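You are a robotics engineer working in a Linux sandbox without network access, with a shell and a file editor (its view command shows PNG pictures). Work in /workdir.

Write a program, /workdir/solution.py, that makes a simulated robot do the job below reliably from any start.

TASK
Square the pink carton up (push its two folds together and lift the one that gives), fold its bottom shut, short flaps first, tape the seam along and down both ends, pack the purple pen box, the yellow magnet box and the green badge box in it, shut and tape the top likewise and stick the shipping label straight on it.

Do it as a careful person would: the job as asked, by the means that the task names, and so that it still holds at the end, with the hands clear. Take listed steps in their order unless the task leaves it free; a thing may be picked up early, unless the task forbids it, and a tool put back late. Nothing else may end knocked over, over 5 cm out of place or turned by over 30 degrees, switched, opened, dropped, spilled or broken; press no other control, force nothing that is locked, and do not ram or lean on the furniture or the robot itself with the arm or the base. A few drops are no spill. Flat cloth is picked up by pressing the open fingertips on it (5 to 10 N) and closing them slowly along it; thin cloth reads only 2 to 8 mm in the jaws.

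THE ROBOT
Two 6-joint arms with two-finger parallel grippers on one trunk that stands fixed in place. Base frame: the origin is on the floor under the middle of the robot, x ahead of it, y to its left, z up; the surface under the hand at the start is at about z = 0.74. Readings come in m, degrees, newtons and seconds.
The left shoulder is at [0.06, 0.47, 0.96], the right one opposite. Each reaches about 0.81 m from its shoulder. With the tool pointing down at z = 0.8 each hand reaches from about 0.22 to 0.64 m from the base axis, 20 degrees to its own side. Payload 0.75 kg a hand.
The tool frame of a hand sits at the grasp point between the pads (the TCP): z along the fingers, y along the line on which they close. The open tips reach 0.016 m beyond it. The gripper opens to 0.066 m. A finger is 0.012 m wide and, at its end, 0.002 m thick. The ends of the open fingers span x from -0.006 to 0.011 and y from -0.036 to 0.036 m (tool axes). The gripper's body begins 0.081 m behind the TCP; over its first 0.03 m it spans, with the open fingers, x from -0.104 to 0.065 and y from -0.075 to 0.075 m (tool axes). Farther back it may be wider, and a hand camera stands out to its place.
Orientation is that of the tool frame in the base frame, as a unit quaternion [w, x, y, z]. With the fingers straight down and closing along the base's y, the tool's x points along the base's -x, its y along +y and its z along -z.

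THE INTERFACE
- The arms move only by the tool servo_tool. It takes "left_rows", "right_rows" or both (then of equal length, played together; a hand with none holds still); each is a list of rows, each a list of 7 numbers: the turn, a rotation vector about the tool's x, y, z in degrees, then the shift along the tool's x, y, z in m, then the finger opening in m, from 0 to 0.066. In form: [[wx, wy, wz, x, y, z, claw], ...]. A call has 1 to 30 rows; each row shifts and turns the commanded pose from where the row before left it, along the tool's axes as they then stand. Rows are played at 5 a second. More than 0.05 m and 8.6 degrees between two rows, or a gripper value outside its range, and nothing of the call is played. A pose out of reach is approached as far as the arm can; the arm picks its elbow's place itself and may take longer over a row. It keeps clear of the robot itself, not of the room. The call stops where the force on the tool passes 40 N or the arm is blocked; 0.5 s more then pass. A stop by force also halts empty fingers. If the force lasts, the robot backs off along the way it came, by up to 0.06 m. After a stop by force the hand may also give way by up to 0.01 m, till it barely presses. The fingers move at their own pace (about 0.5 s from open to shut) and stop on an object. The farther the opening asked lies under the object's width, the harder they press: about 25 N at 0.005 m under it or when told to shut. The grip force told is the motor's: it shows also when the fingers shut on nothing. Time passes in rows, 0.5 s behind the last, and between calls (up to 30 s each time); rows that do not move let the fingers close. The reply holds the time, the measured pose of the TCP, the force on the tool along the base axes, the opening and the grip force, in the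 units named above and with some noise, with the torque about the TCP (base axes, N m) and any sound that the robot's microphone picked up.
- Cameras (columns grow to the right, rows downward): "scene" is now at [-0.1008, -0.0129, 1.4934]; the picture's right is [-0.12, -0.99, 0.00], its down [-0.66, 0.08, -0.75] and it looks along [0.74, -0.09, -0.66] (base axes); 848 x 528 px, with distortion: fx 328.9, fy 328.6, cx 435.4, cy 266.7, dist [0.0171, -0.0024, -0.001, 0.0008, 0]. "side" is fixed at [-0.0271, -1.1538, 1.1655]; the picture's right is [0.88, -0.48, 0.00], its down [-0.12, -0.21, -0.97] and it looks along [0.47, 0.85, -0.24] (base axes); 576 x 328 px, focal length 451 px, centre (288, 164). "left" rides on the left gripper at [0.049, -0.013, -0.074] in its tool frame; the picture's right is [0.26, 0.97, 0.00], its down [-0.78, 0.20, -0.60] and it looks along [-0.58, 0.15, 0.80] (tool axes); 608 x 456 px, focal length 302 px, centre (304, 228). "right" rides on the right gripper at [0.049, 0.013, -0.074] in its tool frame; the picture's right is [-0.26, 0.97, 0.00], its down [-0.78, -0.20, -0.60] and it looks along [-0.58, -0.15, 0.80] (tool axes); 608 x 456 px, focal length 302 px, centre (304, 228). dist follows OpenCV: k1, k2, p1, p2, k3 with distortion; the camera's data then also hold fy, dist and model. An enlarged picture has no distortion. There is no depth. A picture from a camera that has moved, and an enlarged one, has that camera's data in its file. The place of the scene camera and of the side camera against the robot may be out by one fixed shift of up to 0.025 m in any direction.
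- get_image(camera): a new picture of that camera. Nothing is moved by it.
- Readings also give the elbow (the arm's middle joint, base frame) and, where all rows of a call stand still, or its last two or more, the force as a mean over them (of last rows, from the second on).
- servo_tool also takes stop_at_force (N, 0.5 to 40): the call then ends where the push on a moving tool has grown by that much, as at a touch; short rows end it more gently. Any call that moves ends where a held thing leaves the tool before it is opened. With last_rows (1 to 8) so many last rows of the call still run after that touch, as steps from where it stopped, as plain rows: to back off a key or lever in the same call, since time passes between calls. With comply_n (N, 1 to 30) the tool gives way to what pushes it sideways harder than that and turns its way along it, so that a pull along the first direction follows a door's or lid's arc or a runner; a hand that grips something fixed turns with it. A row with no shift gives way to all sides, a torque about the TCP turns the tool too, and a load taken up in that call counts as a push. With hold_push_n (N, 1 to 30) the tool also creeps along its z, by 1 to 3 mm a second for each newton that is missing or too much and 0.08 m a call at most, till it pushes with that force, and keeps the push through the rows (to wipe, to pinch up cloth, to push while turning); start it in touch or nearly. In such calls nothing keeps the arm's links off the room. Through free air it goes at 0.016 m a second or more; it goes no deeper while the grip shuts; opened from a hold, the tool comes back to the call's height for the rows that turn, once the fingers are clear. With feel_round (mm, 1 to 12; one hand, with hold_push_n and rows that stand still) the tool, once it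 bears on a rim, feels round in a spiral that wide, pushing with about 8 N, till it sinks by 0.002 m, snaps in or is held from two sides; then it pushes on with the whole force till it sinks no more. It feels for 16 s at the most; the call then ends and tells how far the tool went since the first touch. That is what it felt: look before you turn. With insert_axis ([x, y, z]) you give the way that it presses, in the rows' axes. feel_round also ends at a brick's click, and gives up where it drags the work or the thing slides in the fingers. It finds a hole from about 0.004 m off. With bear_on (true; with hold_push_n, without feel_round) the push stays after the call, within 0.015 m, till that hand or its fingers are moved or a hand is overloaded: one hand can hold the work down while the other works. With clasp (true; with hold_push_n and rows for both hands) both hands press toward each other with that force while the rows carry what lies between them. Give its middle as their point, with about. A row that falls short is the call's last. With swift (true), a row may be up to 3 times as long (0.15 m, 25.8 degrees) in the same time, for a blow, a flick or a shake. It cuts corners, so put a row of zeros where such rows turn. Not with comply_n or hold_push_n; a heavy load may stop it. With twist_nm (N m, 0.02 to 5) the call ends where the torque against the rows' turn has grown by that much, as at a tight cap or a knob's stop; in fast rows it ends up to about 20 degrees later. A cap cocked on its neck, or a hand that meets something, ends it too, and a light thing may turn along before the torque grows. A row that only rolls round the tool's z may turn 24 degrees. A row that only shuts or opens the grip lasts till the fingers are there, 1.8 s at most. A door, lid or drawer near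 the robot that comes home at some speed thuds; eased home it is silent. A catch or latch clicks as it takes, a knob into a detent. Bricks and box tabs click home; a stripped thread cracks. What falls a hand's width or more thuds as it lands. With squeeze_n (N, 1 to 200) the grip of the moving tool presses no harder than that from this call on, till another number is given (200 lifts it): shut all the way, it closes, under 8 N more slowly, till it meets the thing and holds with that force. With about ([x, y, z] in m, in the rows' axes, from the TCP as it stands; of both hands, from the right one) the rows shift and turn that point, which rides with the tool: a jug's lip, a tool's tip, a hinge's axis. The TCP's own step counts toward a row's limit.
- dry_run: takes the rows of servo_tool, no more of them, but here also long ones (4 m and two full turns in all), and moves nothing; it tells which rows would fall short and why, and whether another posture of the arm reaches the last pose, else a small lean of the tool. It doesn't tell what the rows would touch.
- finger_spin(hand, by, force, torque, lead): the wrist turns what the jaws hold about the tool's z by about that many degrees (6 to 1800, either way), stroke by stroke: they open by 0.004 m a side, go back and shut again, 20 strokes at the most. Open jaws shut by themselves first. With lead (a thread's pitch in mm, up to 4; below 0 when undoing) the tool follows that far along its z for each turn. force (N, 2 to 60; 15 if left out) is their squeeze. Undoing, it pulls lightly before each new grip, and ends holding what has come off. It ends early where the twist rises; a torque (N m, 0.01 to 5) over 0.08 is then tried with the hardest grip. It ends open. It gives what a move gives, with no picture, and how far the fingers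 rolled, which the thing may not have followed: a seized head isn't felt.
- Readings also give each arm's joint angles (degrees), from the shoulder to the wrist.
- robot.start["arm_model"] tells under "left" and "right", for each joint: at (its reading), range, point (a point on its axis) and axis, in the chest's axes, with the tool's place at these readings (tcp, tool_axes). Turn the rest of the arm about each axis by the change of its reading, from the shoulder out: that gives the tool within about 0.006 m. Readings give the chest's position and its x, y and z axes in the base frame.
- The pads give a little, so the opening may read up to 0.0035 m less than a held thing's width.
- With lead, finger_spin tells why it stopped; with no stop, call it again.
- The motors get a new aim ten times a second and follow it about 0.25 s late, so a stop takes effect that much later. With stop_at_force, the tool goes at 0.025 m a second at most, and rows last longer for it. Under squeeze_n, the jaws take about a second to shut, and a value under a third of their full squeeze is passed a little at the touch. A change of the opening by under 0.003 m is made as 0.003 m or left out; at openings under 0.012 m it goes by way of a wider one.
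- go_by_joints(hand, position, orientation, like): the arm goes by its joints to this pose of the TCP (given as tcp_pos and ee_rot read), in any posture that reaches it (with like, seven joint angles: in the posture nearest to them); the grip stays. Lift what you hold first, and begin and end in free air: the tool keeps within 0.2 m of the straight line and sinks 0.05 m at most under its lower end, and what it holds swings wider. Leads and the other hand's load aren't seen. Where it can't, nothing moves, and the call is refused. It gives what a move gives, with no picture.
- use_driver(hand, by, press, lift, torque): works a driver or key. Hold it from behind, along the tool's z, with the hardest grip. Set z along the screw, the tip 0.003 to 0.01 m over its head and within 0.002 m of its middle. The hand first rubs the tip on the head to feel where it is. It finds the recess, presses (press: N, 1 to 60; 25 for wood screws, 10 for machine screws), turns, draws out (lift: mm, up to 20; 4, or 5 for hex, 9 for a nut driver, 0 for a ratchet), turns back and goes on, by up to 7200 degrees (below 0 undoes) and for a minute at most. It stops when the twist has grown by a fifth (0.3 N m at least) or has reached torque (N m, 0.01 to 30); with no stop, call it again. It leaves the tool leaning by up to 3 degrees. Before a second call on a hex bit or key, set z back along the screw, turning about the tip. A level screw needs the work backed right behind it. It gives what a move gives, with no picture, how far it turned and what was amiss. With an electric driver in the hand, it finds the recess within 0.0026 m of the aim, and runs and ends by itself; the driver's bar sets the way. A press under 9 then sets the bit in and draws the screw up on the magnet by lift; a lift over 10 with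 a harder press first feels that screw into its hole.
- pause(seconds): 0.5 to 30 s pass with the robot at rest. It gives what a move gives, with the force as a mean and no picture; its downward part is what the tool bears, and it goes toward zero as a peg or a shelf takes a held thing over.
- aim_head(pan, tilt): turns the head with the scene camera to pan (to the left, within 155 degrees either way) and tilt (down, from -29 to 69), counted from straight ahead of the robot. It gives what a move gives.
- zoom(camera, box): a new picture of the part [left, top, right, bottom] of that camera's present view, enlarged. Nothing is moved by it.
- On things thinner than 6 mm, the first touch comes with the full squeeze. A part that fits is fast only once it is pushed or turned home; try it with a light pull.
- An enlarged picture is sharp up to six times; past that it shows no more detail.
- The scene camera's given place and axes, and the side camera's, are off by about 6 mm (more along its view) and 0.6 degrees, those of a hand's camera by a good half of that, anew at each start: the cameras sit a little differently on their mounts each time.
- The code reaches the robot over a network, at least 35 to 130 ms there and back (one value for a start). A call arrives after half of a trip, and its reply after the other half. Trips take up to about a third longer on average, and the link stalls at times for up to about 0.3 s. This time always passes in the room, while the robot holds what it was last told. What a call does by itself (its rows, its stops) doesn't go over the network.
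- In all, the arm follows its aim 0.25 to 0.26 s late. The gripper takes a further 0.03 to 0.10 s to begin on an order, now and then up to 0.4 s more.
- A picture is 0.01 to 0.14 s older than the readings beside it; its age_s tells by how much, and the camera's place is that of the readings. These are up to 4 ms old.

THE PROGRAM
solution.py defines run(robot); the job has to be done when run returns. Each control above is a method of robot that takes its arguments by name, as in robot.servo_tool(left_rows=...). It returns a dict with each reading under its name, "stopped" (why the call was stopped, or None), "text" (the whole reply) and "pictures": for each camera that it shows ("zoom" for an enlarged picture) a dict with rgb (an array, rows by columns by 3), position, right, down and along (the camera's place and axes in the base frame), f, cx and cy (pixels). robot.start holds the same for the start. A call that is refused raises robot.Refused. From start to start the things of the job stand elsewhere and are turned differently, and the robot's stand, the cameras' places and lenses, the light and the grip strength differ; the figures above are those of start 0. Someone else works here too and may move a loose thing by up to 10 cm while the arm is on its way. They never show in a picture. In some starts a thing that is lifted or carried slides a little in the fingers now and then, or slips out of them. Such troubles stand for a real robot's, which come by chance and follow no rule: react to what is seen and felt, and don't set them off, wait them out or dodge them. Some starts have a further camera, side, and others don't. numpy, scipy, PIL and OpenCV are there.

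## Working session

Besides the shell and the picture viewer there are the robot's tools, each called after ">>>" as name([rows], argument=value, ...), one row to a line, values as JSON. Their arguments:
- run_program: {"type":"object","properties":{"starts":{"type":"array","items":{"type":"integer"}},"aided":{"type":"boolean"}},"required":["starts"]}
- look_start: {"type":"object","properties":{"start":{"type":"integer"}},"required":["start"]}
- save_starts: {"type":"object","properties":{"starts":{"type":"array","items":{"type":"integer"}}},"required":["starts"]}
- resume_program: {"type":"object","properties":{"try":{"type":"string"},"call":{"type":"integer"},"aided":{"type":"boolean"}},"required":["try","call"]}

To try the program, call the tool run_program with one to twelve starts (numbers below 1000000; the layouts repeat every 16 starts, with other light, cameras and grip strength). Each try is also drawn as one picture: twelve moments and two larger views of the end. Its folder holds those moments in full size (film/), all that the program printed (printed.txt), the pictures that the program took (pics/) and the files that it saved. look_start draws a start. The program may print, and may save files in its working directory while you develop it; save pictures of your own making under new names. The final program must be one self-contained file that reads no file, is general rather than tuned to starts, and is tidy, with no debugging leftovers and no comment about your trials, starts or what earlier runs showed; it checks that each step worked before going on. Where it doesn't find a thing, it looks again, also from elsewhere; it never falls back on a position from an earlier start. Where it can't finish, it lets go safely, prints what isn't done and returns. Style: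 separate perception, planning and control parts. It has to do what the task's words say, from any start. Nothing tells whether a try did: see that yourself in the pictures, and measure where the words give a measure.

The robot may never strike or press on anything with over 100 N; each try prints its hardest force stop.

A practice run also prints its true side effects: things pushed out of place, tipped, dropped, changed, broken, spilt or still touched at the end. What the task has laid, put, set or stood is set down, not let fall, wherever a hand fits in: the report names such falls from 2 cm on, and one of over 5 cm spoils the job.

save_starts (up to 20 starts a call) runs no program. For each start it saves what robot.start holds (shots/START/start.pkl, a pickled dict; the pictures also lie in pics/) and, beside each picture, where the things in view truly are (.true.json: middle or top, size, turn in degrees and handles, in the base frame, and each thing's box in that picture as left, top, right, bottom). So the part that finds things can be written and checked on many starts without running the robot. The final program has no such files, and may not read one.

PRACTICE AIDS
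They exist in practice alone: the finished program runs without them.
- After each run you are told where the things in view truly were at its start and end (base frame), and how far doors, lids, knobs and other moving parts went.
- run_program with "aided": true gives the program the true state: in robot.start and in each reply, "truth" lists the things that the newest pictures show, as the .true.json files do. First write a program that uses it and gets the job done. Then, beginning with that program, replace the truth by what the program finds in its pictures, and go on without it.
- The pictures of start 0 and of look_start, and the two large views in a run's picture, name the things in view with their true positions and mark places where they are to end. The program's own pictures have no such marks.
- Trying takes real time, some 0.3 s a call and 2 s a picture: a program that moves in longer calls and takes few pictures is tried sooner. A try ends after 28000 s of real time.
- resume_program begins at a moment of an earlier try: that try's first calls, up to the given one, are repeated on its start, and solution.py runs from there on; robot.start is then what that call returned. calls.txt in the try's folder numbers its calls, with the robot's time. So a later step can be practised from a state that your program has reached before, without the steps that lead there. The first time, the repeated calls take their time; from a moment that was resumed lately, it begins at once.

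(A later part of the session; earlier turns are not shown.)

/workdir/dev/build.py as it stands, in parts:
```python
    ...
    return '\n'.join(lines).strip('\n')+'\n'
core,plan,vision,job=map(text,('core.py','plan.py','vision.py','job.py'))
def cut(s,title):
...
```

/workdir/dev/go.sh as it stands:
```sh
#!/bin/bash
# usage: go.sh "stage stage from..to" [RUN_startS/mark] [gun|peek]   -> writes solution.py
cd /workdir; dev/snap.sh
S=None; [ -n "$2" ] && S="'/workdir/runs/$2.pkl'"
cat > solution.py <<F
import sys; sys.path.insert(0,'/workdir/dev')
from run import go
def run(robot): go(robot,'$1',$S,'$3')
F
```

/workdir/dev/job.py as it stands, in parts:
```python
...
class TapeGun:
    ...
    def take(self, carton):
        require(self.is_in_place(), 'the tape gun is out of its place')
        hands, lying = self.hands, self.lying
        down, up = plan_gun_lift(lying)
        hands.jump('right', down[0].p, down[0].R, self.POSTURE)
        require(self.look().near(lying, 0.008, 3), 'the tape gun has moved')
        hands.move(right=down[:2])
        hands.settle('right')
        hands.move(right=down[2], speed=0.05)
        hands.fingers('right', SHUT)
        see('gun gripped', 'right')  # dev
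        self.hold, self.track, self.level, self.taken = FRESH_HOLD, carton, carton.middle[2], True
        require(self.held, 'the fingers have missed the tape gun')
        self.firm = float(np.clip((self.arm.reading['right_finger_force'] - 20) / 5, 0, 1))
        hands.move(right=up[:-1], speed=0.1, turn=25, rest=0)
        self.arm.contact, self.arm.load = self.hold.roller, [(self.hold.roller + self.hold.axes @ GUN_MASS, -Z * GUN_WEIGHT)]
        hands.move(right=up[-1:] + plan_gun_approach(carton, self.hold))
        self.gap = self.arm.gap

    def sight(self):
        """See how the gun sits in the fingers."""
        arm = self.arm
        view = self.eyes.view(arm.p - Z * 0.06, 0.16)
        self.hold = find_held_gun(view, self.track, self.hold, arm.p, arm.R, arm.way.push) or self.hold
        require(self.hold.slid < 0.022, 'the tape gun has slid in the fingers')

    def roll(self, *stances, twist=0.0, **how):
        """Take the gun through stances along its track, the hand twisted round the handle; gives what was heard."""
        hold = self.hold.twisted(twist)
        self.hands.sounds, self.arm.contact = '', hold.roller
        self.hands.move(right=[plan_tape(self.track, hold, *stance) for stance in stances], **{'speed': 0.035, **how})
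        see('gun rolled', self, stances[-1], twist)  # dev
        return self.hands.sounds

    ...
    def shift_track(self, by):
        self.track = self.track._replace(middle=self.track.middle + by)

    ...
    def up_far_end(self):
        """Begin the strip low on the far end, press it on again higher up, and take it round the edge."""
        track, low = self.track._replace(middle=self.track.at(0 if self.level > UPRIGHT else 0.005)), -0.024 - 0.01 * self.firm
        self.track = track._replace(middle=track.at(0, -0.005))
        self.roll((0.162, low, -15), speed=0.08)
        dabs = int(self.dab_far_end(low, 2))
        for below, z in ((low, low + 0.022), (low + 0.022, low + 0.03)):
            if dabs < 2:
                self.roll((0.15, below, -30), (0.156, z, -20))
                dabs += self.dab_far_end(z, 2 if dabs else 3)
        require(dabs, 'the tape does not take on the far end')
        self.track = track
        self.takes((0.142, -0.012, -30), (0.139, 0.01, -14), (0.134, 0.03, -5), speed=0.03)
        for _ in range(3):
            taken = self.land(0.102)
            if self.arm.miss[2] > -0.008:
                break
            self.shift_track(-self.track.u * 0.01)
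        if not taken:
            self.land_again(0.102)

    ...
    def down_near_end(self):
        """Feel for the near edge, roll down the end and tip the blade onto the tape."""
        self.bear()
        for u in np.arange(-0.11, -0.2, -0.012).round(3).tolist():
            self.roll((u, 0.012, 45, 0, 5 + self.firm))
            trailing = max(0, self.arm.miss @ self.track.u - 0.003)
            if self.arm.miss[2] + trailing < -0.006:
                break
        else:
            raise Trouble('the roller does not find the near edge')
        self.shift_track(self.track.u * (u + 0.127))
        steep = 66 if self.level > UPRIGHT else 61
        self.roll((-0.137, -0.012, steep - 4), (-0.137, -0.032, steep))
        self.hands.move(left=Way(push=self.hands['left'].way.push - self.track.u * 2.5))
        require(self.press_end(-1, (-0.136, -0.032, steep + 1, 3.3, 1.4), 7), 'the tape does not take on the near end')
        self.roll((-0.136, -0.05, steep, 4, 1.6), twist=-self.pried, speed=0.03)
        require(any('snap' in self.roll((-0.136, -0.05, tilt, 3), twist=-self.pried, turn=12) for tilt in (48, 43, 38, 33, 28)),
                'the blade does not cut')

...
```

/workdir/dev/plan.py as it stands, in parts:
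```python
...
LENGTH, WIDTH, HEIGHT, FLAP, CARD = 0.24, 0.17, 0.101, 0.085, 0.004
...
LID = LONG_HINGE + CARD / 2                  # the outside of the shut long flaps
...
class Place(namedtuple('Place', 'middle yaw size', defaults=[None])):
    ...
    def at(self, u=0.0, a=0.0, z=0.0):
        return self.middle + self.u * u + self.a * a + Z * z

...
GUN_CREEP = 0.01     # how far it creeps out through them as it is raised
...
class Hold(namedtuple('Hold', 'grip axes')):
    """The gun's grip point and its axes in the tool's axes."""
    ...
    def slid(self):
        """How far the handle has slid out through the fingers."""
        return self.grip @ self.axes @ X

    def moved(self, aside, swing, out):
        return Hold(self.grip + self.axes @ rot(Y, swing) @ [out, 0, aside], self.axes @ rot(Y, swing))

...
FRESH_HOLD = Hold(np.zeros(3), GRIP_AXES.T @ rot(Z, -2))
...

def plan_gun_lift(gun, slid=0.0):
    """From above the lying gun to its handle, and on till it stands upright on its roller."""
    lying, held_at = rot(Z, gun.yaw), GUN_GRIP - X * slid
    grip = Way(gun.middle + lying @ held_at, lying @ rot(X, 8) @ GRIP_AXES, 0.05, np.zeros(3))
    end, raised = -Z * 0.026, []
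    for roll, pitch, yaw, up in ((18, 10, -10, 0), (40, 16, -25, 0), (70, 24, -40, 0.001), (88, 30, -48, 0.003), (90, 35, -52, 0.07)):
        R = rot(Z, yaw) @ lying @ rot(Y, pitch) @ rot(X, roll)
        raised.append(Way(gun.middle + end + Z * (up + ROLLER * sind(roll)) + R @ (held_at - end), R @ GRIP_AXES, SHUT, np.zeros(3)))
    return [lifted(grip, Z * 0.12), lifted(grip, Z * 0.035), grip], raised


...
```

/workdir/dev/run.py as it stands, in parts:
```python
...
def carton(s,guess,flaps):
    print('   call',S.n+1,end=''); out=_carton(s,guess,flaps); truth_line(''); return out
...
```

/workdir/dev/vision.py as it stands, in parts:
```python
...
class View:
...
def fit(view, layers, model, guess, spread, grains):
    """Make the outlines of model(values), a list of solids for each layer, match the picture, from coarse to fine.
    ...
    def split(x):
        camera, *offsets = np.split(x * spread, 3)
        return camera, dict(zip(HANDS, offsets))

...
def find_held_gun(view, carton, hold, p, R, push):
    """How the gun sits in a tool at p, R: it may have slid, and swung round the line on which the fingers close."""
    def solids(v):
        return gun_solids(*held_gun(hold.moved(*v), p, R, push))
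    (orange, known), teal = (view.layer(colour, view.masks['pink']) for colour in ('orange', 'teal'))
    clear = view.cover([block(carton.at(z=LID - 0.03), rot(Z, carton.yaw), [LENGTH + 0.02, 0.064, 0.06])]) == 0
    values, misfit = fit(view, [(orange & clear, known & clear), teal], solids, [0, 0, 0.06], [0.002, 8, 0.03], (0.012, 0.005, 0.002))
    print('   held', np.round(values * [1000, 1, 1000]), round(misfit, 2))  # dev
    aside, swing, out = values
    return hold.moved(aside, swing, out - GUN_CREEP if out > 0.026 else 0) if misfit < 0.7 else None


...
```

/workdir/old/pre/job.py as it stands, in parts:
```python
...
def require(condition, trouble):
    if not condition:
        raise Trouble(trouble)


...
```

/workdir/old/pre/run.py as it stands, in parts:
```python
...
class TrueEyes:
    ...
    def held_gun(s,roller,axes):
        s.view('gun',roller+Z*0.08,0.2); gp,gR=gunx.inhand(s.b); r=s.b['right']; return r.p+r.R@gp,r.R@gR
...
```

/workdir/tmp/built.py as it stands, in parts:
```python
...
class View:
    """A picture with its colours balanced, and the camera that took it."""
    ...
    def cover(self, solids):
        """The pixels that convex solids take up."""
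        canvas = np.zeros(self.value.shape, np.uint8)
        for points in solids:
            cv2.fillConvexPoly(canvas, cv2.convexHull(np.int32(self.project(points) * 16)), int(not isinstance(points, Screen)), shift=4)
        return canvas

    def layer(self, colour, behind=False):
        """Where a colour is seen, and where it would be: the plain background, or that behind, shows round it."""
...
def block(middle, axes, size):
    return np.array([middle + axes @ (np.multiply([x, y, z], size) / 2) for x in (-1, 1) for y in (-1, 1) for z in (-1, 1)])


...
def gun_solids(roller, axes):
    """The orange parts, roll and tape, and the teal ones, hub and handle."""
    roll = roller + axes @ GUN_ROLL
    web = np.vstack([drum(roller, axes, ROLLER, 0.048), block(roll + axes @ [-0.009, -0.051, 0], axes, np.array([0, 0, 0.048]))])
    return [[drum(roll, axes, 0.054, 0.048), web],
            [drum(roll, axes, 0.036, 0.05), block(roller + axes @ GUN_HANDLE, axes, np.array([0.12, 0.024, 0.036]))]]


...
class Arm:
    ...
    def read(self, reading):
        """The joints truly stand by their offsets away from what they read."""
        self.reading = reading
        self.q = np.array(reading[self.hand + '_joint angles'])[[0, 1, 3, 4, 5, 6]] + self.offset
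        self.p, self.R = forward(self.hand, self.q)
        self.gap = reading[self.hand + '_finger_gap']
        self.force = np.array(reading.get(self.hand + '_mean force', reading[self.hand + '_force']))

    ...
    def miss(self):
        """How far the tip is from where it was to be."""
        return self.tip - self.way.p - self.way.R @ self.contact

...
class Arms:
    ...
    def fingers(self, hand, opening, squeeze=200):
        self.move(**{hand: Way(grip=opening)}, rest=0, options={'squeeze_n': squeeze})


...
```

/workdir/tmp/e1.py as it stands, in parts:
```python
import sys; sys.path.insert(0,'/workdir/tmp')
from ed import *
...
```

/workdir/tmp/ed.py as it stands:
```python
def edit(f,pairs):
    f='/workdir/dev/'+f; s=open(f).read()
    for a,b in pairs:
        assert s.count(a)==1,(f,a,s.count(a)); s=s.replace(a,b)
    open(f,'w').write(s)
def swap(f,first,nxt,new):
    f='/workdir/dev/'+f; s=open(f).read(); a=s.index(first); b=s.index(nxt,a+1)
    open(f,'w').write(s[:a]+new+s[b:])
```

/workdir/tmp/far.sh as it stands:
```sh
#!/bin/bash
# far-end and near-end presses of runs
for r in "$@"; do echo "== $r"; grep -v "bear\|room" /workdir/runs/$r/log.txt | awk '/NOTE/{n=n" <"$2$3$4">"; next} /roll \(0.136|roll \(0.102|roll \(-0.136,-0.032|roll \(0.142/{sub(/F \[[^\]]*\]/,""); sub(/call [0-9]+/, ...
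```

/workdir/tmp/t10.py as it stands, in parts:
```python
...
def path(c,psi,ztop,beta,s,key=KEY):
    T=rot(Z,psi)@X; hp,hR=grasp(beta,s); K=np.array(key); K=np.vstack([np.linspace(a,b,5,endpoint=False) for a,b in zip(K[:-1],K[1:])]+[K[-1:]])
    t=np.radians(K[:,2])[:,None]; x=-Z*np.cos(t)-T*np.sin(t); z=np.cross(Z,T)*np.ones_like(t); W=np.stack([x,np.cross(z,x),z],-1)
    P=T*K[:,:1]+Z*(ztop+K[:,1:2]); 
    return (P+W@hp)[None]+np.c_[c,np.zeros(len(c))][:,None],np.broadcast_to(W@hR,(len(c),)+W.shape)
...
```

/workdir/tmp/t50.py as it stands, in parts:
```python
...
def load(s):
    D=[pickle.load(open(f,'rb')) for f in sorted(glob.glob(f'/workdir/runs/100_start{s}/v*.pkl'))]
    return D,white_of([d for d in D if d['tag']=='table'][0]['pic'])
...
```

```bash
cd /workdir; cat > tmp/h1.py <<'E'
import sys,pickle; sys.path.insert(0,'/workdir/dev')
import run
from job import *
np.set_printoptions(precision=3,suppress=True)
def test(r,mark,v):
    j=pickle.load(open(f'/workdir/runs/{r}/{mark}.pkl','rb'))['job']; d=pickle.load(open(f'/workdir/runs/{r}/v{v}.pkl','rb'))
    view=View(d['pic'],d['white'],d['cam'],j.eyes.decoys); p,R,q,gap=d['arms']['right']; carton=j.carton; hold=FRESH_HOLD
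    def solids(v): return gun_solids(*held_gun(Hold(hold.grip+hold.axes@rot(Y,v[1])@[v[2],0,v[0]],hold.axes@rot(Y,v[1])@rot(X,v[3])@rot(Z,v[4])),p,R,np.zeros(3)))
    (orange, known), teal = (view.layer(colour, view.masks['pink']) for colour in ('orange', 'teal'))
    clear = view.cover([block(carton.at(z=LID - 0.03), rot(Z, carton.yaw), [LENGTH + 0.02, 0.064, 0.06])]) == 0
    for sw in (0,20,-20):
      for sp in ([0.002,8,0.03,.01,.01],[0.01,8,0.03,15,8]):
        values,misfit=fit(view,[(orange&clear,known&clear),teal],solids,[0,sw,0.03,0,0],sp,(0.012,0.005,0.002))
        print(v,sw,np.round(values*[1000,1,1000,1,1]),round(misfit,2))
    print({k:(t.get('middle'),t.get('turn')) for k,t in d['truth'].items() if 'gun' in k})
test('128_start69','long',220); test('128_start69','long2',301); test('128_start69','long2',308)
E
python3 tmp/h1.py
```

```text
220 0 [-2.  2. 13. -0. -0.] 0.16
220 0 [-4.  2. 14. -6.  2.] 0.11
220 20 [-2.  3. 13. -0.  0.] 0.17
220 20 [-4.  3. 12. -6.  1.] 0.11
220 -20 [-2.  2. 13. -0.  0.] 0.17
220 -20 [-4.  2. 14. -6.  2.] 0.12
{'teal tape gun': (None, None)}
301 0 [-11.  -5.  36.  -0.   0.] 0.87
301 0 [-31. -14.  15. -11.   3.] 0.12
301 20 [-10.  -4.  39.  -0.  -0.] 0.92
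301 20 [-31. -14.  14. -12.   1.] 0.12
301 -20 [-13.  -7.  32.   0.   0.] 0.77
301 -20 [-31. -14.  14. -12.   2.] 0.12
{'teal tape gun': (None, None)}
308 0 [-9. -2. 45.  0.  0.] 0.98
308 0 [-33. -13.  16. -11.   2.] 0.11
308 20 [-10.  -2.  44.  -0.   0.] 0.98
308 20 [-33. -13.  16. -11.   2.] 0.12
308 -20 [-11.  -5.  37.  -0.  -0.] 0.87
308 -20 [-34. -13.  15. -10.   2.] 0.11
{'teal tape gun': (None, None)}
```

```bash
cd /workdir; cat > tmp/e3.py <<'E'
import sys; sys.path.insert(0,'/workdir/tmp')
from ed import *
edit('job.py',[("""            trailing = max(0, self.arm.miss @ self.track.u - 0.003)
            if self.arm.miss[2] + trailing < -0.006:
                break
""","""            if self.arm.miss @ (self.track.u + Z) < -0.007:
                break
"""),
("""        self.roll((-0.137, -0.012, steep - 4), (-0.137, -0.032, steep))
""","""        self.roll((-0.137, -0.012, steep - 4), (-0.137, -0.032, steep))
        for _ in range(3):
            if self.arm.miss[2] > 0.008:
                self.shift_track(-self.track.u * 0.012)
                self.roll((-0.137, -0.032, steep))
"""),
("""            if self.arm.miss[2] > -0.008:
                break
""","""            if self.arm.miss @ (self.track.u - Z) < 0.011:
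                break
"""),
("(self.arm.reading['right_finger_force'] - 20) / 5, 0, 1)","(self.arm.reading['right_finger_force'] - 20) / 8, 0, 1)"),
("""        self.hold = find_held_gun(view, self.track, self.hold, arm.p, arm.R, arm.way.push) or self.hold
        require(self.hold.slid < 0.022, 'the tape gun has slid in the fingers')
""","""        hold = find_held_gun(view, self.track, self.hold, arm.p, arm.R, arm.way.push)
        require(hold is not None, 'the tape gun does not show where it should')
        self.hold = hold
        require(np.all(np.abs(hold.slid) < [0.022, 0.01, 0.012]), 'the tape gun has slid in the fingers')
""")])
edit('plan.py',[('''        """How far the handle has slid out through the fingers."""
        return self.grip @ self.axes @ X''','''        """How far the gun has slid through the fingers, along its own axes."""
        return self.grip @ self.axes'''),
("def plan_gun_lift(gun, slid=0.0):","def plan_gun_lift(gun, slid=(0, 0, 0)):"),
("GUN_GRIP - X * slid","GUN_GRIP - slid")])
edit('vision.py',[("""    values, misfit = fit(view, [(orange & clear, known & clear), teal], solids, [0, 0, 0.06], [0.002, 8, 0.03], (0.012, 0.005, 0.002))
    print('   held', np.round(values * [1000, 1, 1000]), round(misfit, 2))  # dev
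    aside, swing, out = values
    return hold.moved(aside, swing, out - GUN_CREEP if out > 0.026 else 0) if misfit < 0.7 else None
""","""    match = partial(fit, view, [(orange & clear, known & clear), teal], solids, grains=(0.012, 0.005, 0.002))
    values, misfit = match([0, 0, 0.06], [0.002, 8, 0.03])
    if misfit > 0.3:
        wider = (match([0, swing, 0.03], [0.02, 15, 0.03]) for swing in (0, -25, 25))
        values, misfit = min([(values, misfit * 0.7), *wider], key=lambda result: result[1])
    print('   held', np.round(values * [1000, 1, 1000]), round(misfit, 2))  # dev
    aside, swing, out = values
    return hold.moved(aside, swing, out - GUN_CREEP if out > 0.026 else 0) if misfit < 0.6 else None
""")])
E
python3 tmp/e3.py
cat > tmp/h2.py <<'E'
import sys,pickle,re,glob,time; sys.path.insert(0,'/workdir/dev')
import run
from job import *
np.set_printoptions(precision=3,suppress=True)
def test(r):
    L=open(f'/workdir/runs/{r}/log.txt').read().split('\n'); mark=None; last=0
    for l in L:
        m=re.match(r'MARK (long\d?) ',l)
        if m: mark=m.group(1)
        m=re.search(r'call (\d+)',l)
        if m: last=int(m.group(1))
        if l.startswith('   held') and float(l.split()[-1])>0.27:
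            v=next(f for k in range(last+1,last+5) for f in glob.glob(f'/workdir/runs/{r}/v{k:03d}.pkl') if abs(pickle.load(open(f,'rb'))['pic']['f'])>0)
            j=pickle.load(open(f'/workdir/runs/{r}/{mark}.pkl','rb'))['job']; d=pickle.load(open(v,'rb'))
            view=View(d['pic'],d['white'],d['cam'],j.eyes.decoys); p,R,q,gap=d['arms']['right']
            t=time.time(); print(r,v[-8:],l,'->',end=''); h=find_held_gun(view,j.carton,FRESH_HOLD,p,R,np.zeros(3)); print('      ',h and h.slid, round(time.time()-t,1))
for r in ['128_start69','125_start64','125_start57','125_start58','125_start60','128_start71']: test(r)
E
python3 tmp/h2.py
```

```text
128_start69 v301.pkl    held [-10.  -4.  42.] 0.93 ->   held [-32. -14.  13.] 0.24
       [-0.    -0.    -0.032] 1.0
128_start69 v308.pkl    held [-9. -3. 48.] 0.98 ->   held [-34. -13.  15.] 0.23
       [-0.    -0.    -0.034] 1.0
125_start64 v235.pkl    held [-4. -1.] 0.53 ->   held [-5.  0. 72.] 0.27
       [ 0.062 -0.    -0.005] 0.2
```

```bash
cd /workdir; cat > tmp/e4.py <<'E'
import sys; sys.path.insert(0,'/workdir/tmp')
from ed import *
edit('vision.py',[("""    if misfit > 0.3:
        wider = (match([0, swing, 0.03], [0.02, 15, 0.03]) for swing in (0, -25, 25))
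        values, misfit = min([(values, misfit * 0.7), *wider], key=lambda result: result[1])
""","""    if misfit > 0.4:
        values, misfit = min((match([0, swing, 0.03], [0.02, 15, 0.03]) for swing in (0, -25, 25)), key=lambda result: result[1])
"""),("if misfit < 0.6 else None\n\n\ndef pink","if misfit < 0.7 else None\n\n\ndef pink")])
E
python3 tmp/e4.py; python3 tmp/h2.py; sed -n '/^Setback/,$p' runs/128_start66/log.txt | sed -n 8,30p | cut -c1-150; grep -B4 -A10 "^Setback" runs/128_start72/log.txt | cut -c1-170; tmp/far.sh 128_start6[5-8] 128_start7* | grep "==\|tape"
```

```text
128_start69 v301.pkl    held [-10.  -4.  42.] 0.93 ->   held [-32. -14.  13.] 0.24
       [-0.    -0.    -0.032] 1.0
128_start69 v308.pkl    held [-9. -3. 48.] 0.98 ->   held [-34. -13.  15.] 0.23
       [-0.    -0.    -0.034] 1.0
125_start64 v235.pkl    held [-4. -1.] 0.53 ->   held [-5.  0. 72.] 0.27
       [ 0.062 -0.    -0.005] 0.2
   gun misfit [0.28, 0.31, 0.71, 0.77, 0.75, 0.55] [ 0.478 -0.245  0.892] [ 0.4 -0.9  0. ]
   call 242   carton [0.024] [ 386. -114.] [-21.  88.  53.  59.  85.  86.]
     true  [ 396 -110  876] hd -19 e [0. 0. 1.] th 88 bb:54 fb:53 lb:91 rb:95
   gun fetched   R [ 663 -381  776] miss [ 7  1 24] F [-5 -2 23] gap 33.9 call 250
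   gun hangs     R [ 497 -621  769] miss [-1  3  1] F [4 1 2] gap 33.9 call 251
   gun laid      R [ 508 -609  773] miss [-1  1  0] F [-2  0  0] gap 33.6 call 253
   gun misfit [0.25] [ 0.426 -0.364  0.769] [0. 0. 1.]
   call 258   carton [0.03] [ 386. -113.] [-20.  88.  54.  57.  85.  86.]
     true  [ 396 -110  876] hd -19 e [0. 0. 1.] th 88 bb:54 fb:53 lb:91 rb:95
   gun fetched   R [ 484 -548  748] miss [-2  0 -1] F [0 0 1] gap 22.4 call 266
   gun hangs     R [ 484 -548  748] miss [-2  0 -1] F [0 0 2] gap 22.4 call 267
   gun laid      R [ 434 -540  748] miss [-2  0  0] F [-3  0  2] gap 21.7 call 269
   gun misfit [0.17] [ 0.619 -0.543  0.769] [0. 0. 1.]
   call 274   carton [0.03] [ 386. -112.] [-20.  88.  55.  57.  85.  85.]
     true  [ 396 -110  876] hd -19 e [0. 0. 1.] th 88 bb:54 fb:53 lb:91 rb:95
MARK work2 call 274 t 459
   first flap    L [407 -29 958] miss [-6 -6  0] F [-2  2  1] gap 39.9 call 280
   first flap    R [ 351 -133  928] miss [-6  0 -3] F [-3 -1 13] gap 39.2 call 280
   call 281   carton [0.016] [ 387. -114.] [-21.  88.  55.  93.  85.  85.]
     true  [ 396 -110  876] hd -19 e [ 0. -0.  1.] th 88 bb:53 bt:3 fb:90 lb:91 rb:95
   second flap   L [391 -84 930] miss [-2  1 -2] F [ 0 -1 11] gap 39.9 call 283
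   second flap   R [ 351 -132  929] miss [-6  1 -2] F [-2  0 11] gap 39.5 call 283
   call 285   carton [0.019] [ 387. -113.] [-21.  89.  93.  94.  85.  85.]
   box yellow Place(middle=array([0.584, 0.236, 0.756]), yaw=-35.56942919244764, size=[0.075, 0.05, 0.032]) again [-1. -0.  0.] 0 0 0
   box gripped   L [580 236 749] miss [-3  0 -5] F [0 0 2] gap 49.2 call 72
   box purple Place(middle=array([0.39 , 0.107, 0.755]), yaw=-105.48127369359531, size=[0.165, 0.036, 0.03]) again [-0. -0.  0.] 0 0 0
   box gripped   L [390 107 752] miss [ 0  0 -1] F [ 1  0 13] gap 0.0 call 87
Setback: the fingers have missed the purple box
     true setback call 88 [ 489 -205  747] hd -60 e [-0.87 -0.5  -0.  ] th 2 
   box purple Place(middle=array([0.439, 0.137, 0.755]), yaw=-103.02014491277293, size=[0.165, 0.036, 0.03]) again [ 0. -1.  0.] -1 0 0
   box gripped   L [436 137 750] miss [-3  1 -3] F [-1  1  1] gap 29.2 call 101
   box green Place(middle=array([0.546, 0.101, 0.758]), yaw=-16.475003065222836, size=[0.055, 0.05, 0.036]) again [-1. -0.  0.] 0 8 0
   box gripped   L [542 100 752] miss [-3  0 -4] F [-1  0  1] gap 48.8 call 116
MARK clear_table call 123 t 155
   tube [(0.006, 1)]
   tube Place(middle=array([ 0.487, -0.208,  0.746]), yaw=-59.76783679992742, size=None) 1.1634814064291845
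   tube [(0.006, 1)]
   tube Place(middle=array([ 0.419, -0.193,  0.746]), yaw=-84.32535134397448, size=None) 1.4110504066108405
== 128_start6[5-8]
/workdir/runs/128_start65/log.txt:   tape bbbbbbbbbbbb10000000
/workdir/runs/128_start65/log.txt:   tape a5bddddddddddd200000
/workdir/runs/128_start65/log.txt:   tape 8ccccccccccccccccccc
/workdir/runs/128_start65/log.txt:   tape aa7ccccccc32cccccccc
/workdir/runs/128_start66/log.txt:   tape abbbbbbbbbbb50000000
/workdir/runs/128_start66/log.txt:   tape ab6dddddddddddd50000
/workdir/runs/128_start66/log.txt:   tape bccccccccccccccccccc
/workdir/runs/128_start66/log.txt:   tape ab6bcccccccccccccccc
/workdir/runs/128_start67/log.txt:   tape cbbbbbbbbbbb50000000
/workdir/runs/128_start67/log.txt:   tape 6ccccccccccc00000000
/workdir/runs/128_start67/log.txt:   tape adcccccccccccccccccd
/workdir/runs/128_start67/log.txt:   tape 6bbbbbbbbbbbbccbbbbc
/workdir/runs/128_start68/log.txt:   tape 8ccccccccccc60000000
/workdir/runs/128_start68/log.txt:   tape 984dddddddddddd10000
/workdir/runs/128_start68/log.txt:   tape 9ccccccccccccccccccc
/workdir/runs/128_start68/log.txt:   tape ab6ccccccccccccccccc
== 128_start7*
/workdir/runs/128_start70/log.txt:   tape 6ccccccca00000000000
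/workdir/runs/128_start70/log.txt:   tape ccccccccccc000000000
/workdir/runs/128_start70/log.txt:   tape 6ccccccccccccccccccb
/workdir/runs/128_start70/log.txt:   tape ccbbbbbbbbb70bbbbbbb
/workdir/runs/128_start71/log.txt:   tape 7cccccccccccb0000000
/workdir/runs/128_start71/log.txt:   tape cccccccccccb00000000
/workdir/runs/128_start71/log.txt:   tape 7ccccccccccccccccccc
/workdir/runs/128_start71/log.txt:   tape bbbbbbbbbbbbbbbbbbbc
/workdir/runs/128_start72/log.txt:   tape bccccccbcbbb60000000
/workdir/runs/128_start72/log.txt:   tape ccccccccccc000000000
/workdir/runs/128_start72/log.txt:   tape cdcccccccccccccccccc
/workdir/runs/128_start72/log.txt:   tape ccbbbbbbbbbbbbbbbbbb
```

```bash
cd /workdir; dev/go.sh ".." ""; python3 dev/build.py old/solution_129.py
```

```text
2018 lines
```

>>> run_program(starts=[73,74,75,76,77,78,79,80,81,82,83,84], aided=true)

```text
start 73: the program ran to its end; ended at 944 s after 524 calls; force stops 0; side effects: none; picture: runs/129_start73/film.png
truly, at the start (base frame, m): purple pen box middle [0.525, 0.25, 0.755], turned 92.0 degrees; pink carton inside top [0.427, -0.122, 0.828], turned -101.0 degrees; yellow magnet box middle [0.37, 0.09, 0.756], turned -6.0 degrees; green badge box middle [0.396, 0.209, 0.758], turned -87.0 degrees; shipping label middle [0.618, 0.085, 0.815], turned -115.0 degrees; pink carton back bottom flap middle [0.345, -0.279, 0.752], turned to 0.0 degrees (shut 90.0, open 0.0); pink carton front bottom flap middle [0.378, -0.112, 0.742], turned to 0.0 degrees (shut 90.0, open 0.0); pink carton back wall middle [0.438, -0.297, 0.752], turned to 178.0 degrees (shut 90.0, open 0.0); pink carton left bottom flap middle [0.389, -0.078, 0.749], turned to 0.0 degrees (shut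 90.0, open 0.0); pink carton right bottom flap middle [0.342, -0.314, 0.745], turned to -0.0 degrees (shut 90.0, open 0.0); pink carton left wall middle [0.477, -0.096, 0.749], turned to 2.0 degrees (shut 90.0, open 0.0); pink carton back top flap middle [0.53, -0.315, 0.752], turned to 0.0 degrees (shut 90.0, open 0.0); pink carton front top flap middle [0.562, -0.148, 0.742], turned to 0.0 degrees (shut 90.0, open 0.0); pink carton left top flap middle [0.565, -0.113, 0.749], turned to 0.0 degrees (shut 90.0, open 0.0); teal tape gun middle [0.494, -0.516, 0.769], turned 10.0 degrees; label feeder middle [0.642, 0.074, 0.777], turned -115.0 degrees
truly, at the end (base frame, m): pink carton middle [0.362, -0.186, 0.792], turned 156.0 degrees; purple pen box middle [0.348, -0.131, 0.762], turned 155.0 degrees; pink carton inside top [0.397, -0.107, 0.748], turned 156.0 degrees; yellow magnet box middle [0.358, -0.052, 0.763], turned -23.0 degrees; green badge box middle [0.427, -0.081, 0.764], turned -25.0 degrees; shipping label middle [0.374, -0.138, 0.845], turned -114.0 degrees; teal tape gun middle [0.492, -0.51, 0.769], turned 8.0 degrees; pink carton front top flap middle [0.379, -0.146, 0.843], turned to 90.2 degrees (shut 90.0, open 0.0); pink carton left top flap middle [0.467, -0.139, 0.834], turned to 96.8 degrees (shut 90.0, open 0.0)
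truly, parts that move: pink carton back bottom flap turns from 90 (shut) to 0 (open) degrees: 0 at the start, -41 to 90.5 on the way, 90 at the end; pink carton front bottom flap turns from 90 (shut) to 0 (open) degrees: 0 at the start, -34.5 to 90.4 on the way, 90 at the end; pink carton back wall turns from 90 (shut) to 0 (open) degrees: 178 at the start, 45 to 178 on the way, 91.6 at the end; pink carton left bottom flap turns from 90 (shut) to 0 (open) degrees: 0 at the start, 0 to 142.5 on the way, 89.7 at the end; pink carton right bottom flap turns from 90 (shut) to 0 (open) degrees: -0 at the start, -0 to 159.1 on the way, 89.7 at the end; pink carton left wall turns from 90 (shut) to 0 (open) degrees: 2 at the start, 2 to 135 on the way, 88.4 at the end; pink carton back top flap turns from 90 (shut) to 0 (open) degrees: 0 at the start, -42.1 to 90.3 on the way, 90.2 at the end; pink carton front top flap turns from 90 (shut) to 0 (open) degrees: 0 at the start, -41 to 90.5 on the way, 90.2 at the end
MARK tidy_gun call 524 t 944

start 74: the program ran to its end; ended at 930 s after 504 calls; force stops 0; side effects: none; picture: runs/129_start74/film.png
truly, at the start (base frame, m): pink carton middle [0.475, -0.117, 0.742], turned -93.0 degrees; purple pen box middle [0.463, 0.152, 0.755], turned -2.0 degrees; pink carton inside top [0.431, -0.114, 0.828], turned -93.0 degrees; yellow magnet box middle [0.415, 0.081, 0.756], turned -1.0 degrees; green badge box middle [0.445, 0.248, 0.758], turned -98.0 degrees; shipping label middle [0.624, 0.174, 0.815], turned -111.0 degrees; pink carton back bottom flap middle [0.373, -0.282, 0.752], turned to 0.0 degrees (shut 90.0, open 0.0); pink carton front bottom flap middle [0.382, -0.112, 0.742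], turned to 0.0 degrees (shut 90.0, open 0.0); pink carton left bottom flap middle [0.387, -0.077, 0.749], turned to 0.0 degrees (shut 90.0, open 0.0); pink carton back wall middle [0.467, -0.286, 0.752], turned to 178.0 degrees (shut 90.0, open 0.0); pink carton right bottom flap middle [0.375, -0.317, 0.745], turned to -0.0 degrees (shut 90.0, open 0.0); pink carton left wall middle [0.477, -0.082, 0.749], turned to 2.0 degrees (shut 90.0, open 0.0); pink carton back top flap middle [0.561, -0.291, 0.752], turned to 0.0 degrees (shut 90.0, open 0.0); pink carton front top flap middle [0.569, -0.121, 0.742], turned to 0.0 degrees (shut 90.0, open 0.0); pink carton left top flap middle [0.567, -0.086, 0.749], turned to 0.0 degrees (shut 90.0, open 0.0); teal tape gun middle [0.494, -0.516, 0.769], turned 10.0 degrees
truly, at the end (base frame, m): pink carton middle [0.36, -0.19, 0.792], turned 156.0 degrees; purple pen box middle [0.343, -0.133, 0.762], turned -24.0 degrees; pink carton inside top [0.395, -0.111, 0.748], turned 156.0 degrees; yellow magnet box middle [0.352, -0.055, 0.763], turned -23.0 degrees; green badge box middle [0.422, -0.084, 0.764], turned -25.0 degrees; shipping label middle [0.375, -0.148, 0.845], turned -113.0 degrees; teal tape gun middle [0.488, -0.513, 0.769], turned 10.0 degrees; pink carton front top flap middle [0.377, -0.151, 0.843], turned to 90.2 degrees (shut 90.0, open 0.0); pink carton left top flap middle [0.464, -0.143, 0.834], turned to 96.8 degrees (shut 90.0, open 0.0)
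truly, parts that move: pink carton back bottom flap turns from 90 (shut) to 0 (open) degrees: 0 at the start, -40.4 to 90.5 on the way, 90 at the end; pink carton front bottom flap turns from 90 (shut) to 0 (open) degrees: 0 at the start, -40.6 to 90.3 on the way, 90 at the end; pink carton left bottom flap turns from 90 (shut) to 0 (open) degrees: 0 at the start, 0 to 150.7 on the way, 89.7 at the end; pink carton back wall turns from 90 (shut) to 0 (open) degrees: 178 at the start, 45 to 178 on the way, 92.3 at the end; pink carton right bottom flap turns from 90 (shut) to 0 (open) degrees: -0 at the start, -0 to 159 on the way, 89.7 at the end; pink carton left wall turns from 90 (shut) to 0 (open) degrees: 2 at the start, 2 to 135 on the way, 87.7 at the end; pink carton back top flap turns from 90 (shut) to 0 (open) degrees: 0 at the start, -43.6 to 90.3 on the way, 90.2 at the end; pink carton front top flap turns from 90 (shut) to 0 (open) degrees: 0 at the start, -41.9 to 90.4 on the way, 90.2 at the end
MARK tidy_gun call 504 t 930

start 75: the program ran to its end; ended at 1107 s after 654 calls; force stops 4, the hardest at 50 N; side effects: none; picture: runs/129_start75/film.png
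truly, at the start (base frame, m): pink carton middle [0.461, -0.084, 0.742], turned -97.0 degrees; purple pen box middle [0.489, 0.245, 0.755], turned -160.0 degrees; pink carton inside top [0.417, -0.079, 0.828], turned -97.0 degrees; yellow magnet box middle [0.353, 0.112, 0.756], turned 101.0 degrees; green badge box middle [0.497, 0.152, 0.758], turned 174.0 degrees; shipping label middle [0.648, 0.115, 0.815], turned -118.0 degrees; pink carton back bottom flap middle [0.347, -0.241, 0.752], turned to 0.0 degrees (shut 90.0, open 0.0); pink carton back wall middle [0.44, -0.253, 0.752], turned to 178.0 degrees (shut 90.0, open 0.0); pink carton front bottom flap middle [0.368, -0.073, 0.742], turned to 0.0 degrees (shut 90.0, open 0.0); pink carton left bottom flap middle [0.376, -0.038, 0.749], turned to 0.0 degrees (shut 90.0, open 0.0); pink carton left wall middle [0.466, -0.05, 0.749], turned to 2.0 degrees (shut 90.0, open 0.0); pink carton back top flap middle [0.533, -0.265, 0.752], turned to 0.0 degrees (shut 90.0, open 0.0); pink carton front top flap middle [0.554, -0.096, 0.742], turned to 0.0 degrees (shut 90.0, open 0.0); pink carton left top flap middle [0.555, -0.061, 0.749], turned to 0.0 degrees (shut 90.0, open 0.0); teal tape gun middle [0.494, -0.516, 0.769], turned 10.0 degrees; label feeder middle [0.671, 0.103, 0.777], turned -118.0 degrees
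truly, at the end (base frame, m): pink carton middle [0.393, -0.19, 0.792], turned 160.0 degrees; purple pen box middle [0.378, -0.129, 0.762], turned 161.0 degrees; pink carton inside top [0.422, -0.109, 0.748], turned 160.0 degrees; yellow magnet box middle [0.378, -0.053, 0.763], turned 161.0 degrees; green badge box middle [0.448, -0.077, 0.764], turned 160.0 degrees; shipping label middle [0.405, -0.148, 0.845], turned -110.0 degrees; teal tape gun middle [0.495, -0.517, 0.769], turned 9.0 degrees; pink carton front top flap middle [0.408, -0.15, 0.843], turned to 90.2 degrees (shut 90.0, open 0.0); pink carton left top flap middle [0.493, -0.135, 0.834], turned to 96.4 degrees (shut 90.0, open 0.0)
truly, parts that move: pink carton back bottom flap turns from 90 (shut) to 0 (open) degrees: 0 at the start, -39 to 90.4 on the way, 90 at the end; pink carton back wall turns from 90 (shut) to 0 (open) degrees: 178 at the start, 45 to 178 on the way, 92.3 at the end; pink carton front bottom flap turns from 90 (shut) to 0 (open) degrees: 0 at the start, -40.5 to 90.3 on the way, 90 at the end; pink carton left bottom flap turns from 90 (shut) to 0 (open) degrees: 0 at the start, 0 to 150.9 on the way, 89.7 at the end; pink carton left wall turns from 90 (shut) to 0 (open) degrees: 2 at the start, 2 to 135 on the way, 87.7 at the end; pink carton back top flap turns from 90 (shut) to 0 (open) degrees: 0 at the start, -48.4 to 90.3 on the way, 90.2 at the end; pink carton front top flap turns from 90 (shut) to 0 (open) degrees: 0 at the start, -43.8 to 90.4 on the way, 90.2 at the end; pink carton left top flap turns from 90 (shut) to 0 (open) degrees: 0 at the start, 0 to 157.9 on the way, 96.4 at the end
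Setback: the fingers have missed the tape gun
Setback: stopped in row 3 (right hand): the force on the tool passed its limit at 47 N (the readings are from after the stop); the
Setback: stopped in row 4 (right hand): the force on the tool passed its limit at 40 N (the readings are from after the stop); the
Setback: stopped in row 3 (right hand): the force on the tool passed its limit at 42 N (the readings are from after the stop); the
Setback: stopped in row 3 (right hand): the force on the tool passed its limit at 50 N (the readings are from after the stop); the
Setback: the fingers have missed the tape gun
Setback: the tape gun cannot be brought to its place
MARK tidy_gun call 654 t 1106

start 76: the program ran to its end; ended at 940 s after 595 calls; force stops 0; side effects: order carton front bottom is still touched; picture: runs/129_start76/film.png
truly, at the start (base frame, m): pink carton middle [0.475, -0.061, 0.742], turned -91.0 degrees; purple pen box middle [0.539, 0.237, 0.755], turned -154.0 degrees; pink carton inside top [0.43, -0.06, 0.828], turned -91.0 degrees; yellow magnet box middle [0.369, 0.138, 0.756], turned -79.0 degrees; green badge box middle [0.468, 0.104, 0.758], turned -173.0 degrees; shipping label middle [0.707, 0.169, 0.815], turned -59.0 degrees; pink carton back bottom flap middle [0.377, -0.229, 0.752], turned to 0.0 degrees (shut 90.0, open 0.0); pink carton front bottom flap middle [0.381, -0.059, 0.742], turned to 0.0 degrees (shut 90.0, open 0.0); pink carton left bottom flap middle [0.386, -0.024, 0.749], turned to 0.0 degrees (shut 90.0, open 0.0); pink carton right bottom flap middle [0.38, -0.264, 0.745], turned to -0.0 degrees (shut 90.0, open 0.0); pink carton back wall middle [0.471, -0.231, 0.752], turned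 to 178.0 degrees (shut 90.0, open 0.0); pink carton left wall middle [0.476, -0.026, 0.749], turned to 2.0 degrees (shut 90.0, open 0.0); pink carton right wall middle [0.47, -0.266, 0.745], turned to 2.0 degrees (shut 90.0, open 0.0); pink carton back top flap middle [0.564, -0.234, 0.752], turned to 0.0 degrees (shut 90.0, open 0.0); pink carton front top flap middle [0.569, -0.064, 0.742], turned to 0.0 degrees (shut 90.0, open 0.0); pink carton left top flap middle [0.566, -0.028, 0.749], turned to 0.0 degrees (shut 90.0, open 0.0)
truly, at the end (base frame, m): pink carton middle [0.288, -0.103, 0.817], turned -34.0 degrees; purple pen box middle [0.501, 0.27, 0.755], turned 166.0 degrees; pink carton inside top [0.308, -0.17, 0.885], turned -34.0 degrees; yellow magnet box middle [0.415, 0.397, 0.756], turned -14.0 degrees; green badge box middle [0.502, 0.346, 0.758], turned 166.0 degrees; shipping label middle [0.707, 0.169, 0.815], turned -59.0 degrees; pink carton back bottom flap middle [0.387, -0.281, 0.835], turned to -21.1 degrees (shut 90.0, open 0.0); pink carton left bottom flap middle [0.231, -0.173, 0.896], turned to 1.1 degrees (shut 90.0, open 0.0); pink carton back wall middle [0.43, -0.201, 0.823], turned to 140.3 degrees (shut 90.0, open 0.0); pink carton right bottom flap middle [0.386, -0.279, 0.744], turned to 0.9 degrees (shut 90.0, open 0.0); teal tape gun middle [0.544, -0.466, 0.769], turned 10.0 degrees; pink carton front bottom flap middle [0.232, -0.177, 0.811], turned to -10.1 degrees (shut 90.0, open 0.0); pink carton left wall middle [0.282, -0.099, 0.897], turned to 39.7 degrees (shut 90.0, open 0.0); pink carton right wall middle [0.437, -0.205, 0.743], turned to 39.7 degrees (shut 90.0, open 0.0)
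truly, parts that move: pink carton back bottom flap turns from 90 (shut) to 0 (open) degrees: 0 at the start, -45.9 to 0 on the way, -21.1 at the end; pink carton front bottom flap turns from 90 (shut) to 0 (open) degrees: 0 at the start, -39.8 to 0.1 on the way, -10.1 at the end; pink carton left bottom flap turns from 90 (shut) to 0 (open) degrees: 0 at the start, -1.5 to 5 on the way, 1.1 at the end; pink carton right bottom flap turns from 90 (shut) to 0 (open) degrees: -0 at the start, -0 to 1.4 on the way, 0.9 at the end; pink carton back wall turns from 90 (shut) to 0 (open) degrees: 178 at the start, 45 to 178 on the way, 140.3 at the end; pink carton left wall turns from 90 (shut) to 0 (open) degrees: 2 at the start, 2 to 135 on the way, 39.7 at the end; pink carton right wall turns from 90 (shut) to 0 (open) degrees: 2 at the start, 2 to 135 on the way, 39.7 at the end; pink carton back top flap turns from 90 (shut) to 0 (open) degrees: 0 at the start, 0 to 6.7 on the way, 0.4 at the end
Setback: the carton cannot be drawn into place
Setback: the left arm does not reach its work
Setback: the left arm does not reach its work
Setback: the left arm does not reach its work
Setback: the left arm does not reach its work
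Setback: the carton cannot be drawn into place
TROUBLE seal the seam is not taped
MARK work call 238 t 366

start 77: the program ran to its end; ended at 590 s after 507 calls; force stops 0; side effects: none; picture: runs/129_start77/film.png
truly, at the start (base frame, m): pink carton middle [0.47, -0.055, 0.742], turned -90.0 degrees; purple pen box middle [0.456, 0.25, 0.755], turned 31.0 degrees; pink carton inside top [0.425, -0.055, 0.828], turned -90.0 degrees; yellow magnet box middle [0.355, 0.136, 0.756], turned 7.0 degrees; green badge box middle [0.515, 0.128, 0.758], turned -87.0 degrees; shipping label middle [0.6, 0.17, 0.815], turned -90.0 degrees; pink carton left bottom flap middle [0.38, -0.02, 0.749], turned to 0.0 degrees (shut 90.0, open 0.0); pink carton front bottom flap middle [0.376, -0.055, 0.742], turned to 0.0 degrees (shut 90.0, open 0.0); pink carton left wall middle [0.47, -0.02, 0.749], turned to 2.0 degrees (shut 90.0, open 0.0); pink carton back bottom flap middle [0.376, -0.225, 0.752], turned to 0.0 degrees (shut 90.0, open 0.0); pink carton back wall middle [0.47, -0.225, 0.752], turned to 178.0 degrees (shut 90.0, open 0.0); pink carton left top flap middle [0.56, -0.02, 0.749], turned to 0.0 degrees (shut 90.0, open 0.0); pink carton front top flap middle [0.564, -0.055, 0.742], turned to 0.0 degrees (shut 90.0, open 0.0); pink carton back top flap middle [0.564, -0.225, 0.752], turned to 0.0 degrees (shut 90.0, open 0.0); label feeder middle [0.626, 0.17, 0.777], turned -90.0 degrees
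truly, at the end (base frame, m): pink carton middle [0.348, -0.185, 0.876], turned -23.0 degrees; purple pen box middle [0.514, 0.271, 0.755], turned 30.0 degrees; pink carton inside top [0.382, -0.106, 0.921], turned -23.0 degrees; yellow magnet box middle [0.417, 0.348, 0.756], turned -14.0 degrees; green badge box middle [0.495, 0.428, 0.758], turned -105.0 degrees; shipping label middle [0.6, 0.17, 0.815], turned -90.0 degrees; pink carton front bottom flap middle [0.362, -0.154, 0.953], turned to 53.4 degrees (shut 90.0, open 0.0); pink carton right bottom flap middle [0.459, -0.136, 0.918], turned to 96.5 degrees (shut 90.0, open 0.0); pink carton right wall middle [0.497, -0.155, 0.876], turned to 87.7 degrees (shut 90.0, open 0.0); pink carton front top flap middle [0.349, -0.184, 0.783], turned to 1.5 degrees (shut 90.0, open 0.0); pink carton left bottom flap middle [0.312, -0.077, 0.923], turned to 90.7 degrees (shut 90.0, open 0.0); pink carton back bottom flap middle [0.409, -0.06, 0.953], turned to 53.3 degrees (shut 90.0, open 0.0)
truly, parts that move: pink carton left bottom flap turns from 90 (shut) to 0 (open) degrees: 0 at the start, 0 to 148.7 on the way, 90.7 at the end; pink carton front bottom flap turns from 90 (shut) to 0 (open) degrees: 0 at the start, -37.9 to 90.3 on the way, 53.4 at the end; pink carton left wall turns from 90 (shut) to 0 (open) degrees: 2 at the start, 2 to 135 on the way, 87.7 at the end; pink carton back bottom flap turns from 90 (shut) to 0 (open) degrees: 0 at the start, -42.3 to 90.4 on the way, 53.3 at the end; pink carton back wall turns from 90 (shut) to 0 (open) degrees: 178 at the start, 45 to 178 on the way, 92.3 at the end; pink carton left top flap turns from 90 (shut) to 0 (open) degrees: 0 at the start, 0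 to 0 on the way, 0 at the end; pink carton front top flap turns from 90 (shut) to 0 (open) degrees: 0 at the start, 0 to 3.4 on the way, 1.5 at the end; pink carton back top flap turns from 90 (shut) to 0 (open) degrees: 0 at the start, 0 to 3 on the way, 1.8 at the end
Setback: the tape gun lies out of reach
Setback: the tape gun lies out of reach
Setback: the tape gun lies out of reach
Setback: the tape gun lies out of reach
Setback: the tape gun lies out of reach
Setback: the tape gun cannot be brought to its place
TROUBLE seal the seam is not taped
MARK long call 223 t 351

start 78: the program ran to its end; ended at 975 s after 538 calls; force stops 0; side effects: none; picture: runs/129_start78/film.png
truly, at the start (base frame, m): purple pen box middle [0.379, 0.194, 0.755], turned -136.0 degrees; pink carton inside top [0.46, -0.142, 0.828], turned -89.0 degrees; yellow magnet box middle [0.391, 0.042, 0.756], turned -74.0 degrees; green badge box middle [0.498, 0.21, 0.758], turned -166.0 degrees; shipping label middle [0.623, 0.123, 0.815], turned -118.0 degrees; pink carton front bottom flap middle [0.411, -0.142, 0.742], turned to 0.0 degrees (shut 90.0, open 0.0); pink carton left bottom flap middle [0.415, -0.107, 0.749], turned to 0.0 degrees (shut 90.0, open 0.0); pink carton back bottom flap middle [0.413, -0.312, 0.752], turned to 0.0 degrees (shut 90.0, open 0.0); pink carton left wall middle [0.504, -0.106, 0.749], turned to 2.0 degrees (shut 90.0, open 0.0); pink carton right bottom flap middle [0.417, -0.347, 0.745], turned to -0.0 degrees (shut 90.0, open 0.0); pink carton back wall middle [0.507, -0.311, 0.752], turned to 178.0 degrees (shut 90.0, open 0.0); pink carton right wall middle [0.507, -0.346, 0.745], turned to 2.0 degrees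 (shut 90.0, open 0.0); pink carton left top flap middle [0.594, -0.105, 0.749], turned to 0.0 degrees (shut 90.0, open 0.0); pink carton front top flap middle [0.599, -0.14, 0.742], turned to 0.0 degrees (shut 90.0, open 0.0); pink carton back top flap middle [0.6, -0.31, 0.752], turned to 0.0 degrees (shut 90.0, open 0.0); label feeder middle [0.646, 0.111, 0.777], turned -118.0 degrees
truly, at the end (base frame, m): pink carton middle [0.361, -0.184, 0.792], turned 158.0 degrees; purple pen box middle [0.348, -0.123, 0.762], turned 166.0 degrees; pink carton inside top [0.394, -0.103, 0.748], turned 158.0 degrees; yellow magnet box middle [0.352, -0.048, 0.763], turned -20.0 degrees; green badge box middle [0.417, -0.074, 0.77], turned 160.0 degrees; shipping label middle [0.373, -0.137, 0.845], turned -112.0 degrees; teal tape gun middle [0.489, -0.521, 0.769], turned 10.0 degrees; pink carton front top flap middle [0.378, -0.144, 0.843], turned to 90.2 degrees (shut 90.0, open 0.0); pink carton left top flap middle [0.464, -0.133, 0.834], turned to 96.8 degrees (shut 90.0, open 0.0)
truly, parts that move: pink carton front bottom flap turns from 90 (shut) to 0 (open) degrees: 0 at the start, -39.7 to 90.4 on the way, 90 at the end; pink carton left bottom flap turns from 90 (shut) to 0 (open) degrees: 0 at the start, 0 to 153.5 on the way, 89.7 at the end; pink carton back bottom flap turns from 90 (shut) to 0 (open) degrees: 0 at the start, -44 to 90.5 on the way, 90 at the end; pink carton left wall turns from 90 (shut) to 0 (open) degrees: 2 at the start, 2 to 135 on the way, 87.7 at the end; pink carton right bottom flap turns from 90 (shut) to 0 (open) degrees: -0 at the start, -0 to 159.2 on the way, 89.7 at the end; pink carton back wall turns from 90 (shut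) to 0 (open) degrees: 178 at the start, 45 to 178 on the way, 92.3 at the end; pink carton right wall turns from 90 (shut) to 0 (open) degrees: 2 at the start, 2 to 135 on the way, 87.7 at the end; pink carton left top flap turns from 90 (shut) to 0 (open) degrees: 0 at the start, 0 to 158.7 on the way, 96.8 at the end
Setback: stopped in row 9 (left hand): the held thing left the tool; the commanded pose is now the measured one
MARK tidy_gun call 538 t 975

start 79: the program ran to its end; ended at 930 s after 527 calls; force stops 0; side effects: none; picture: runs/129_start79/film.png
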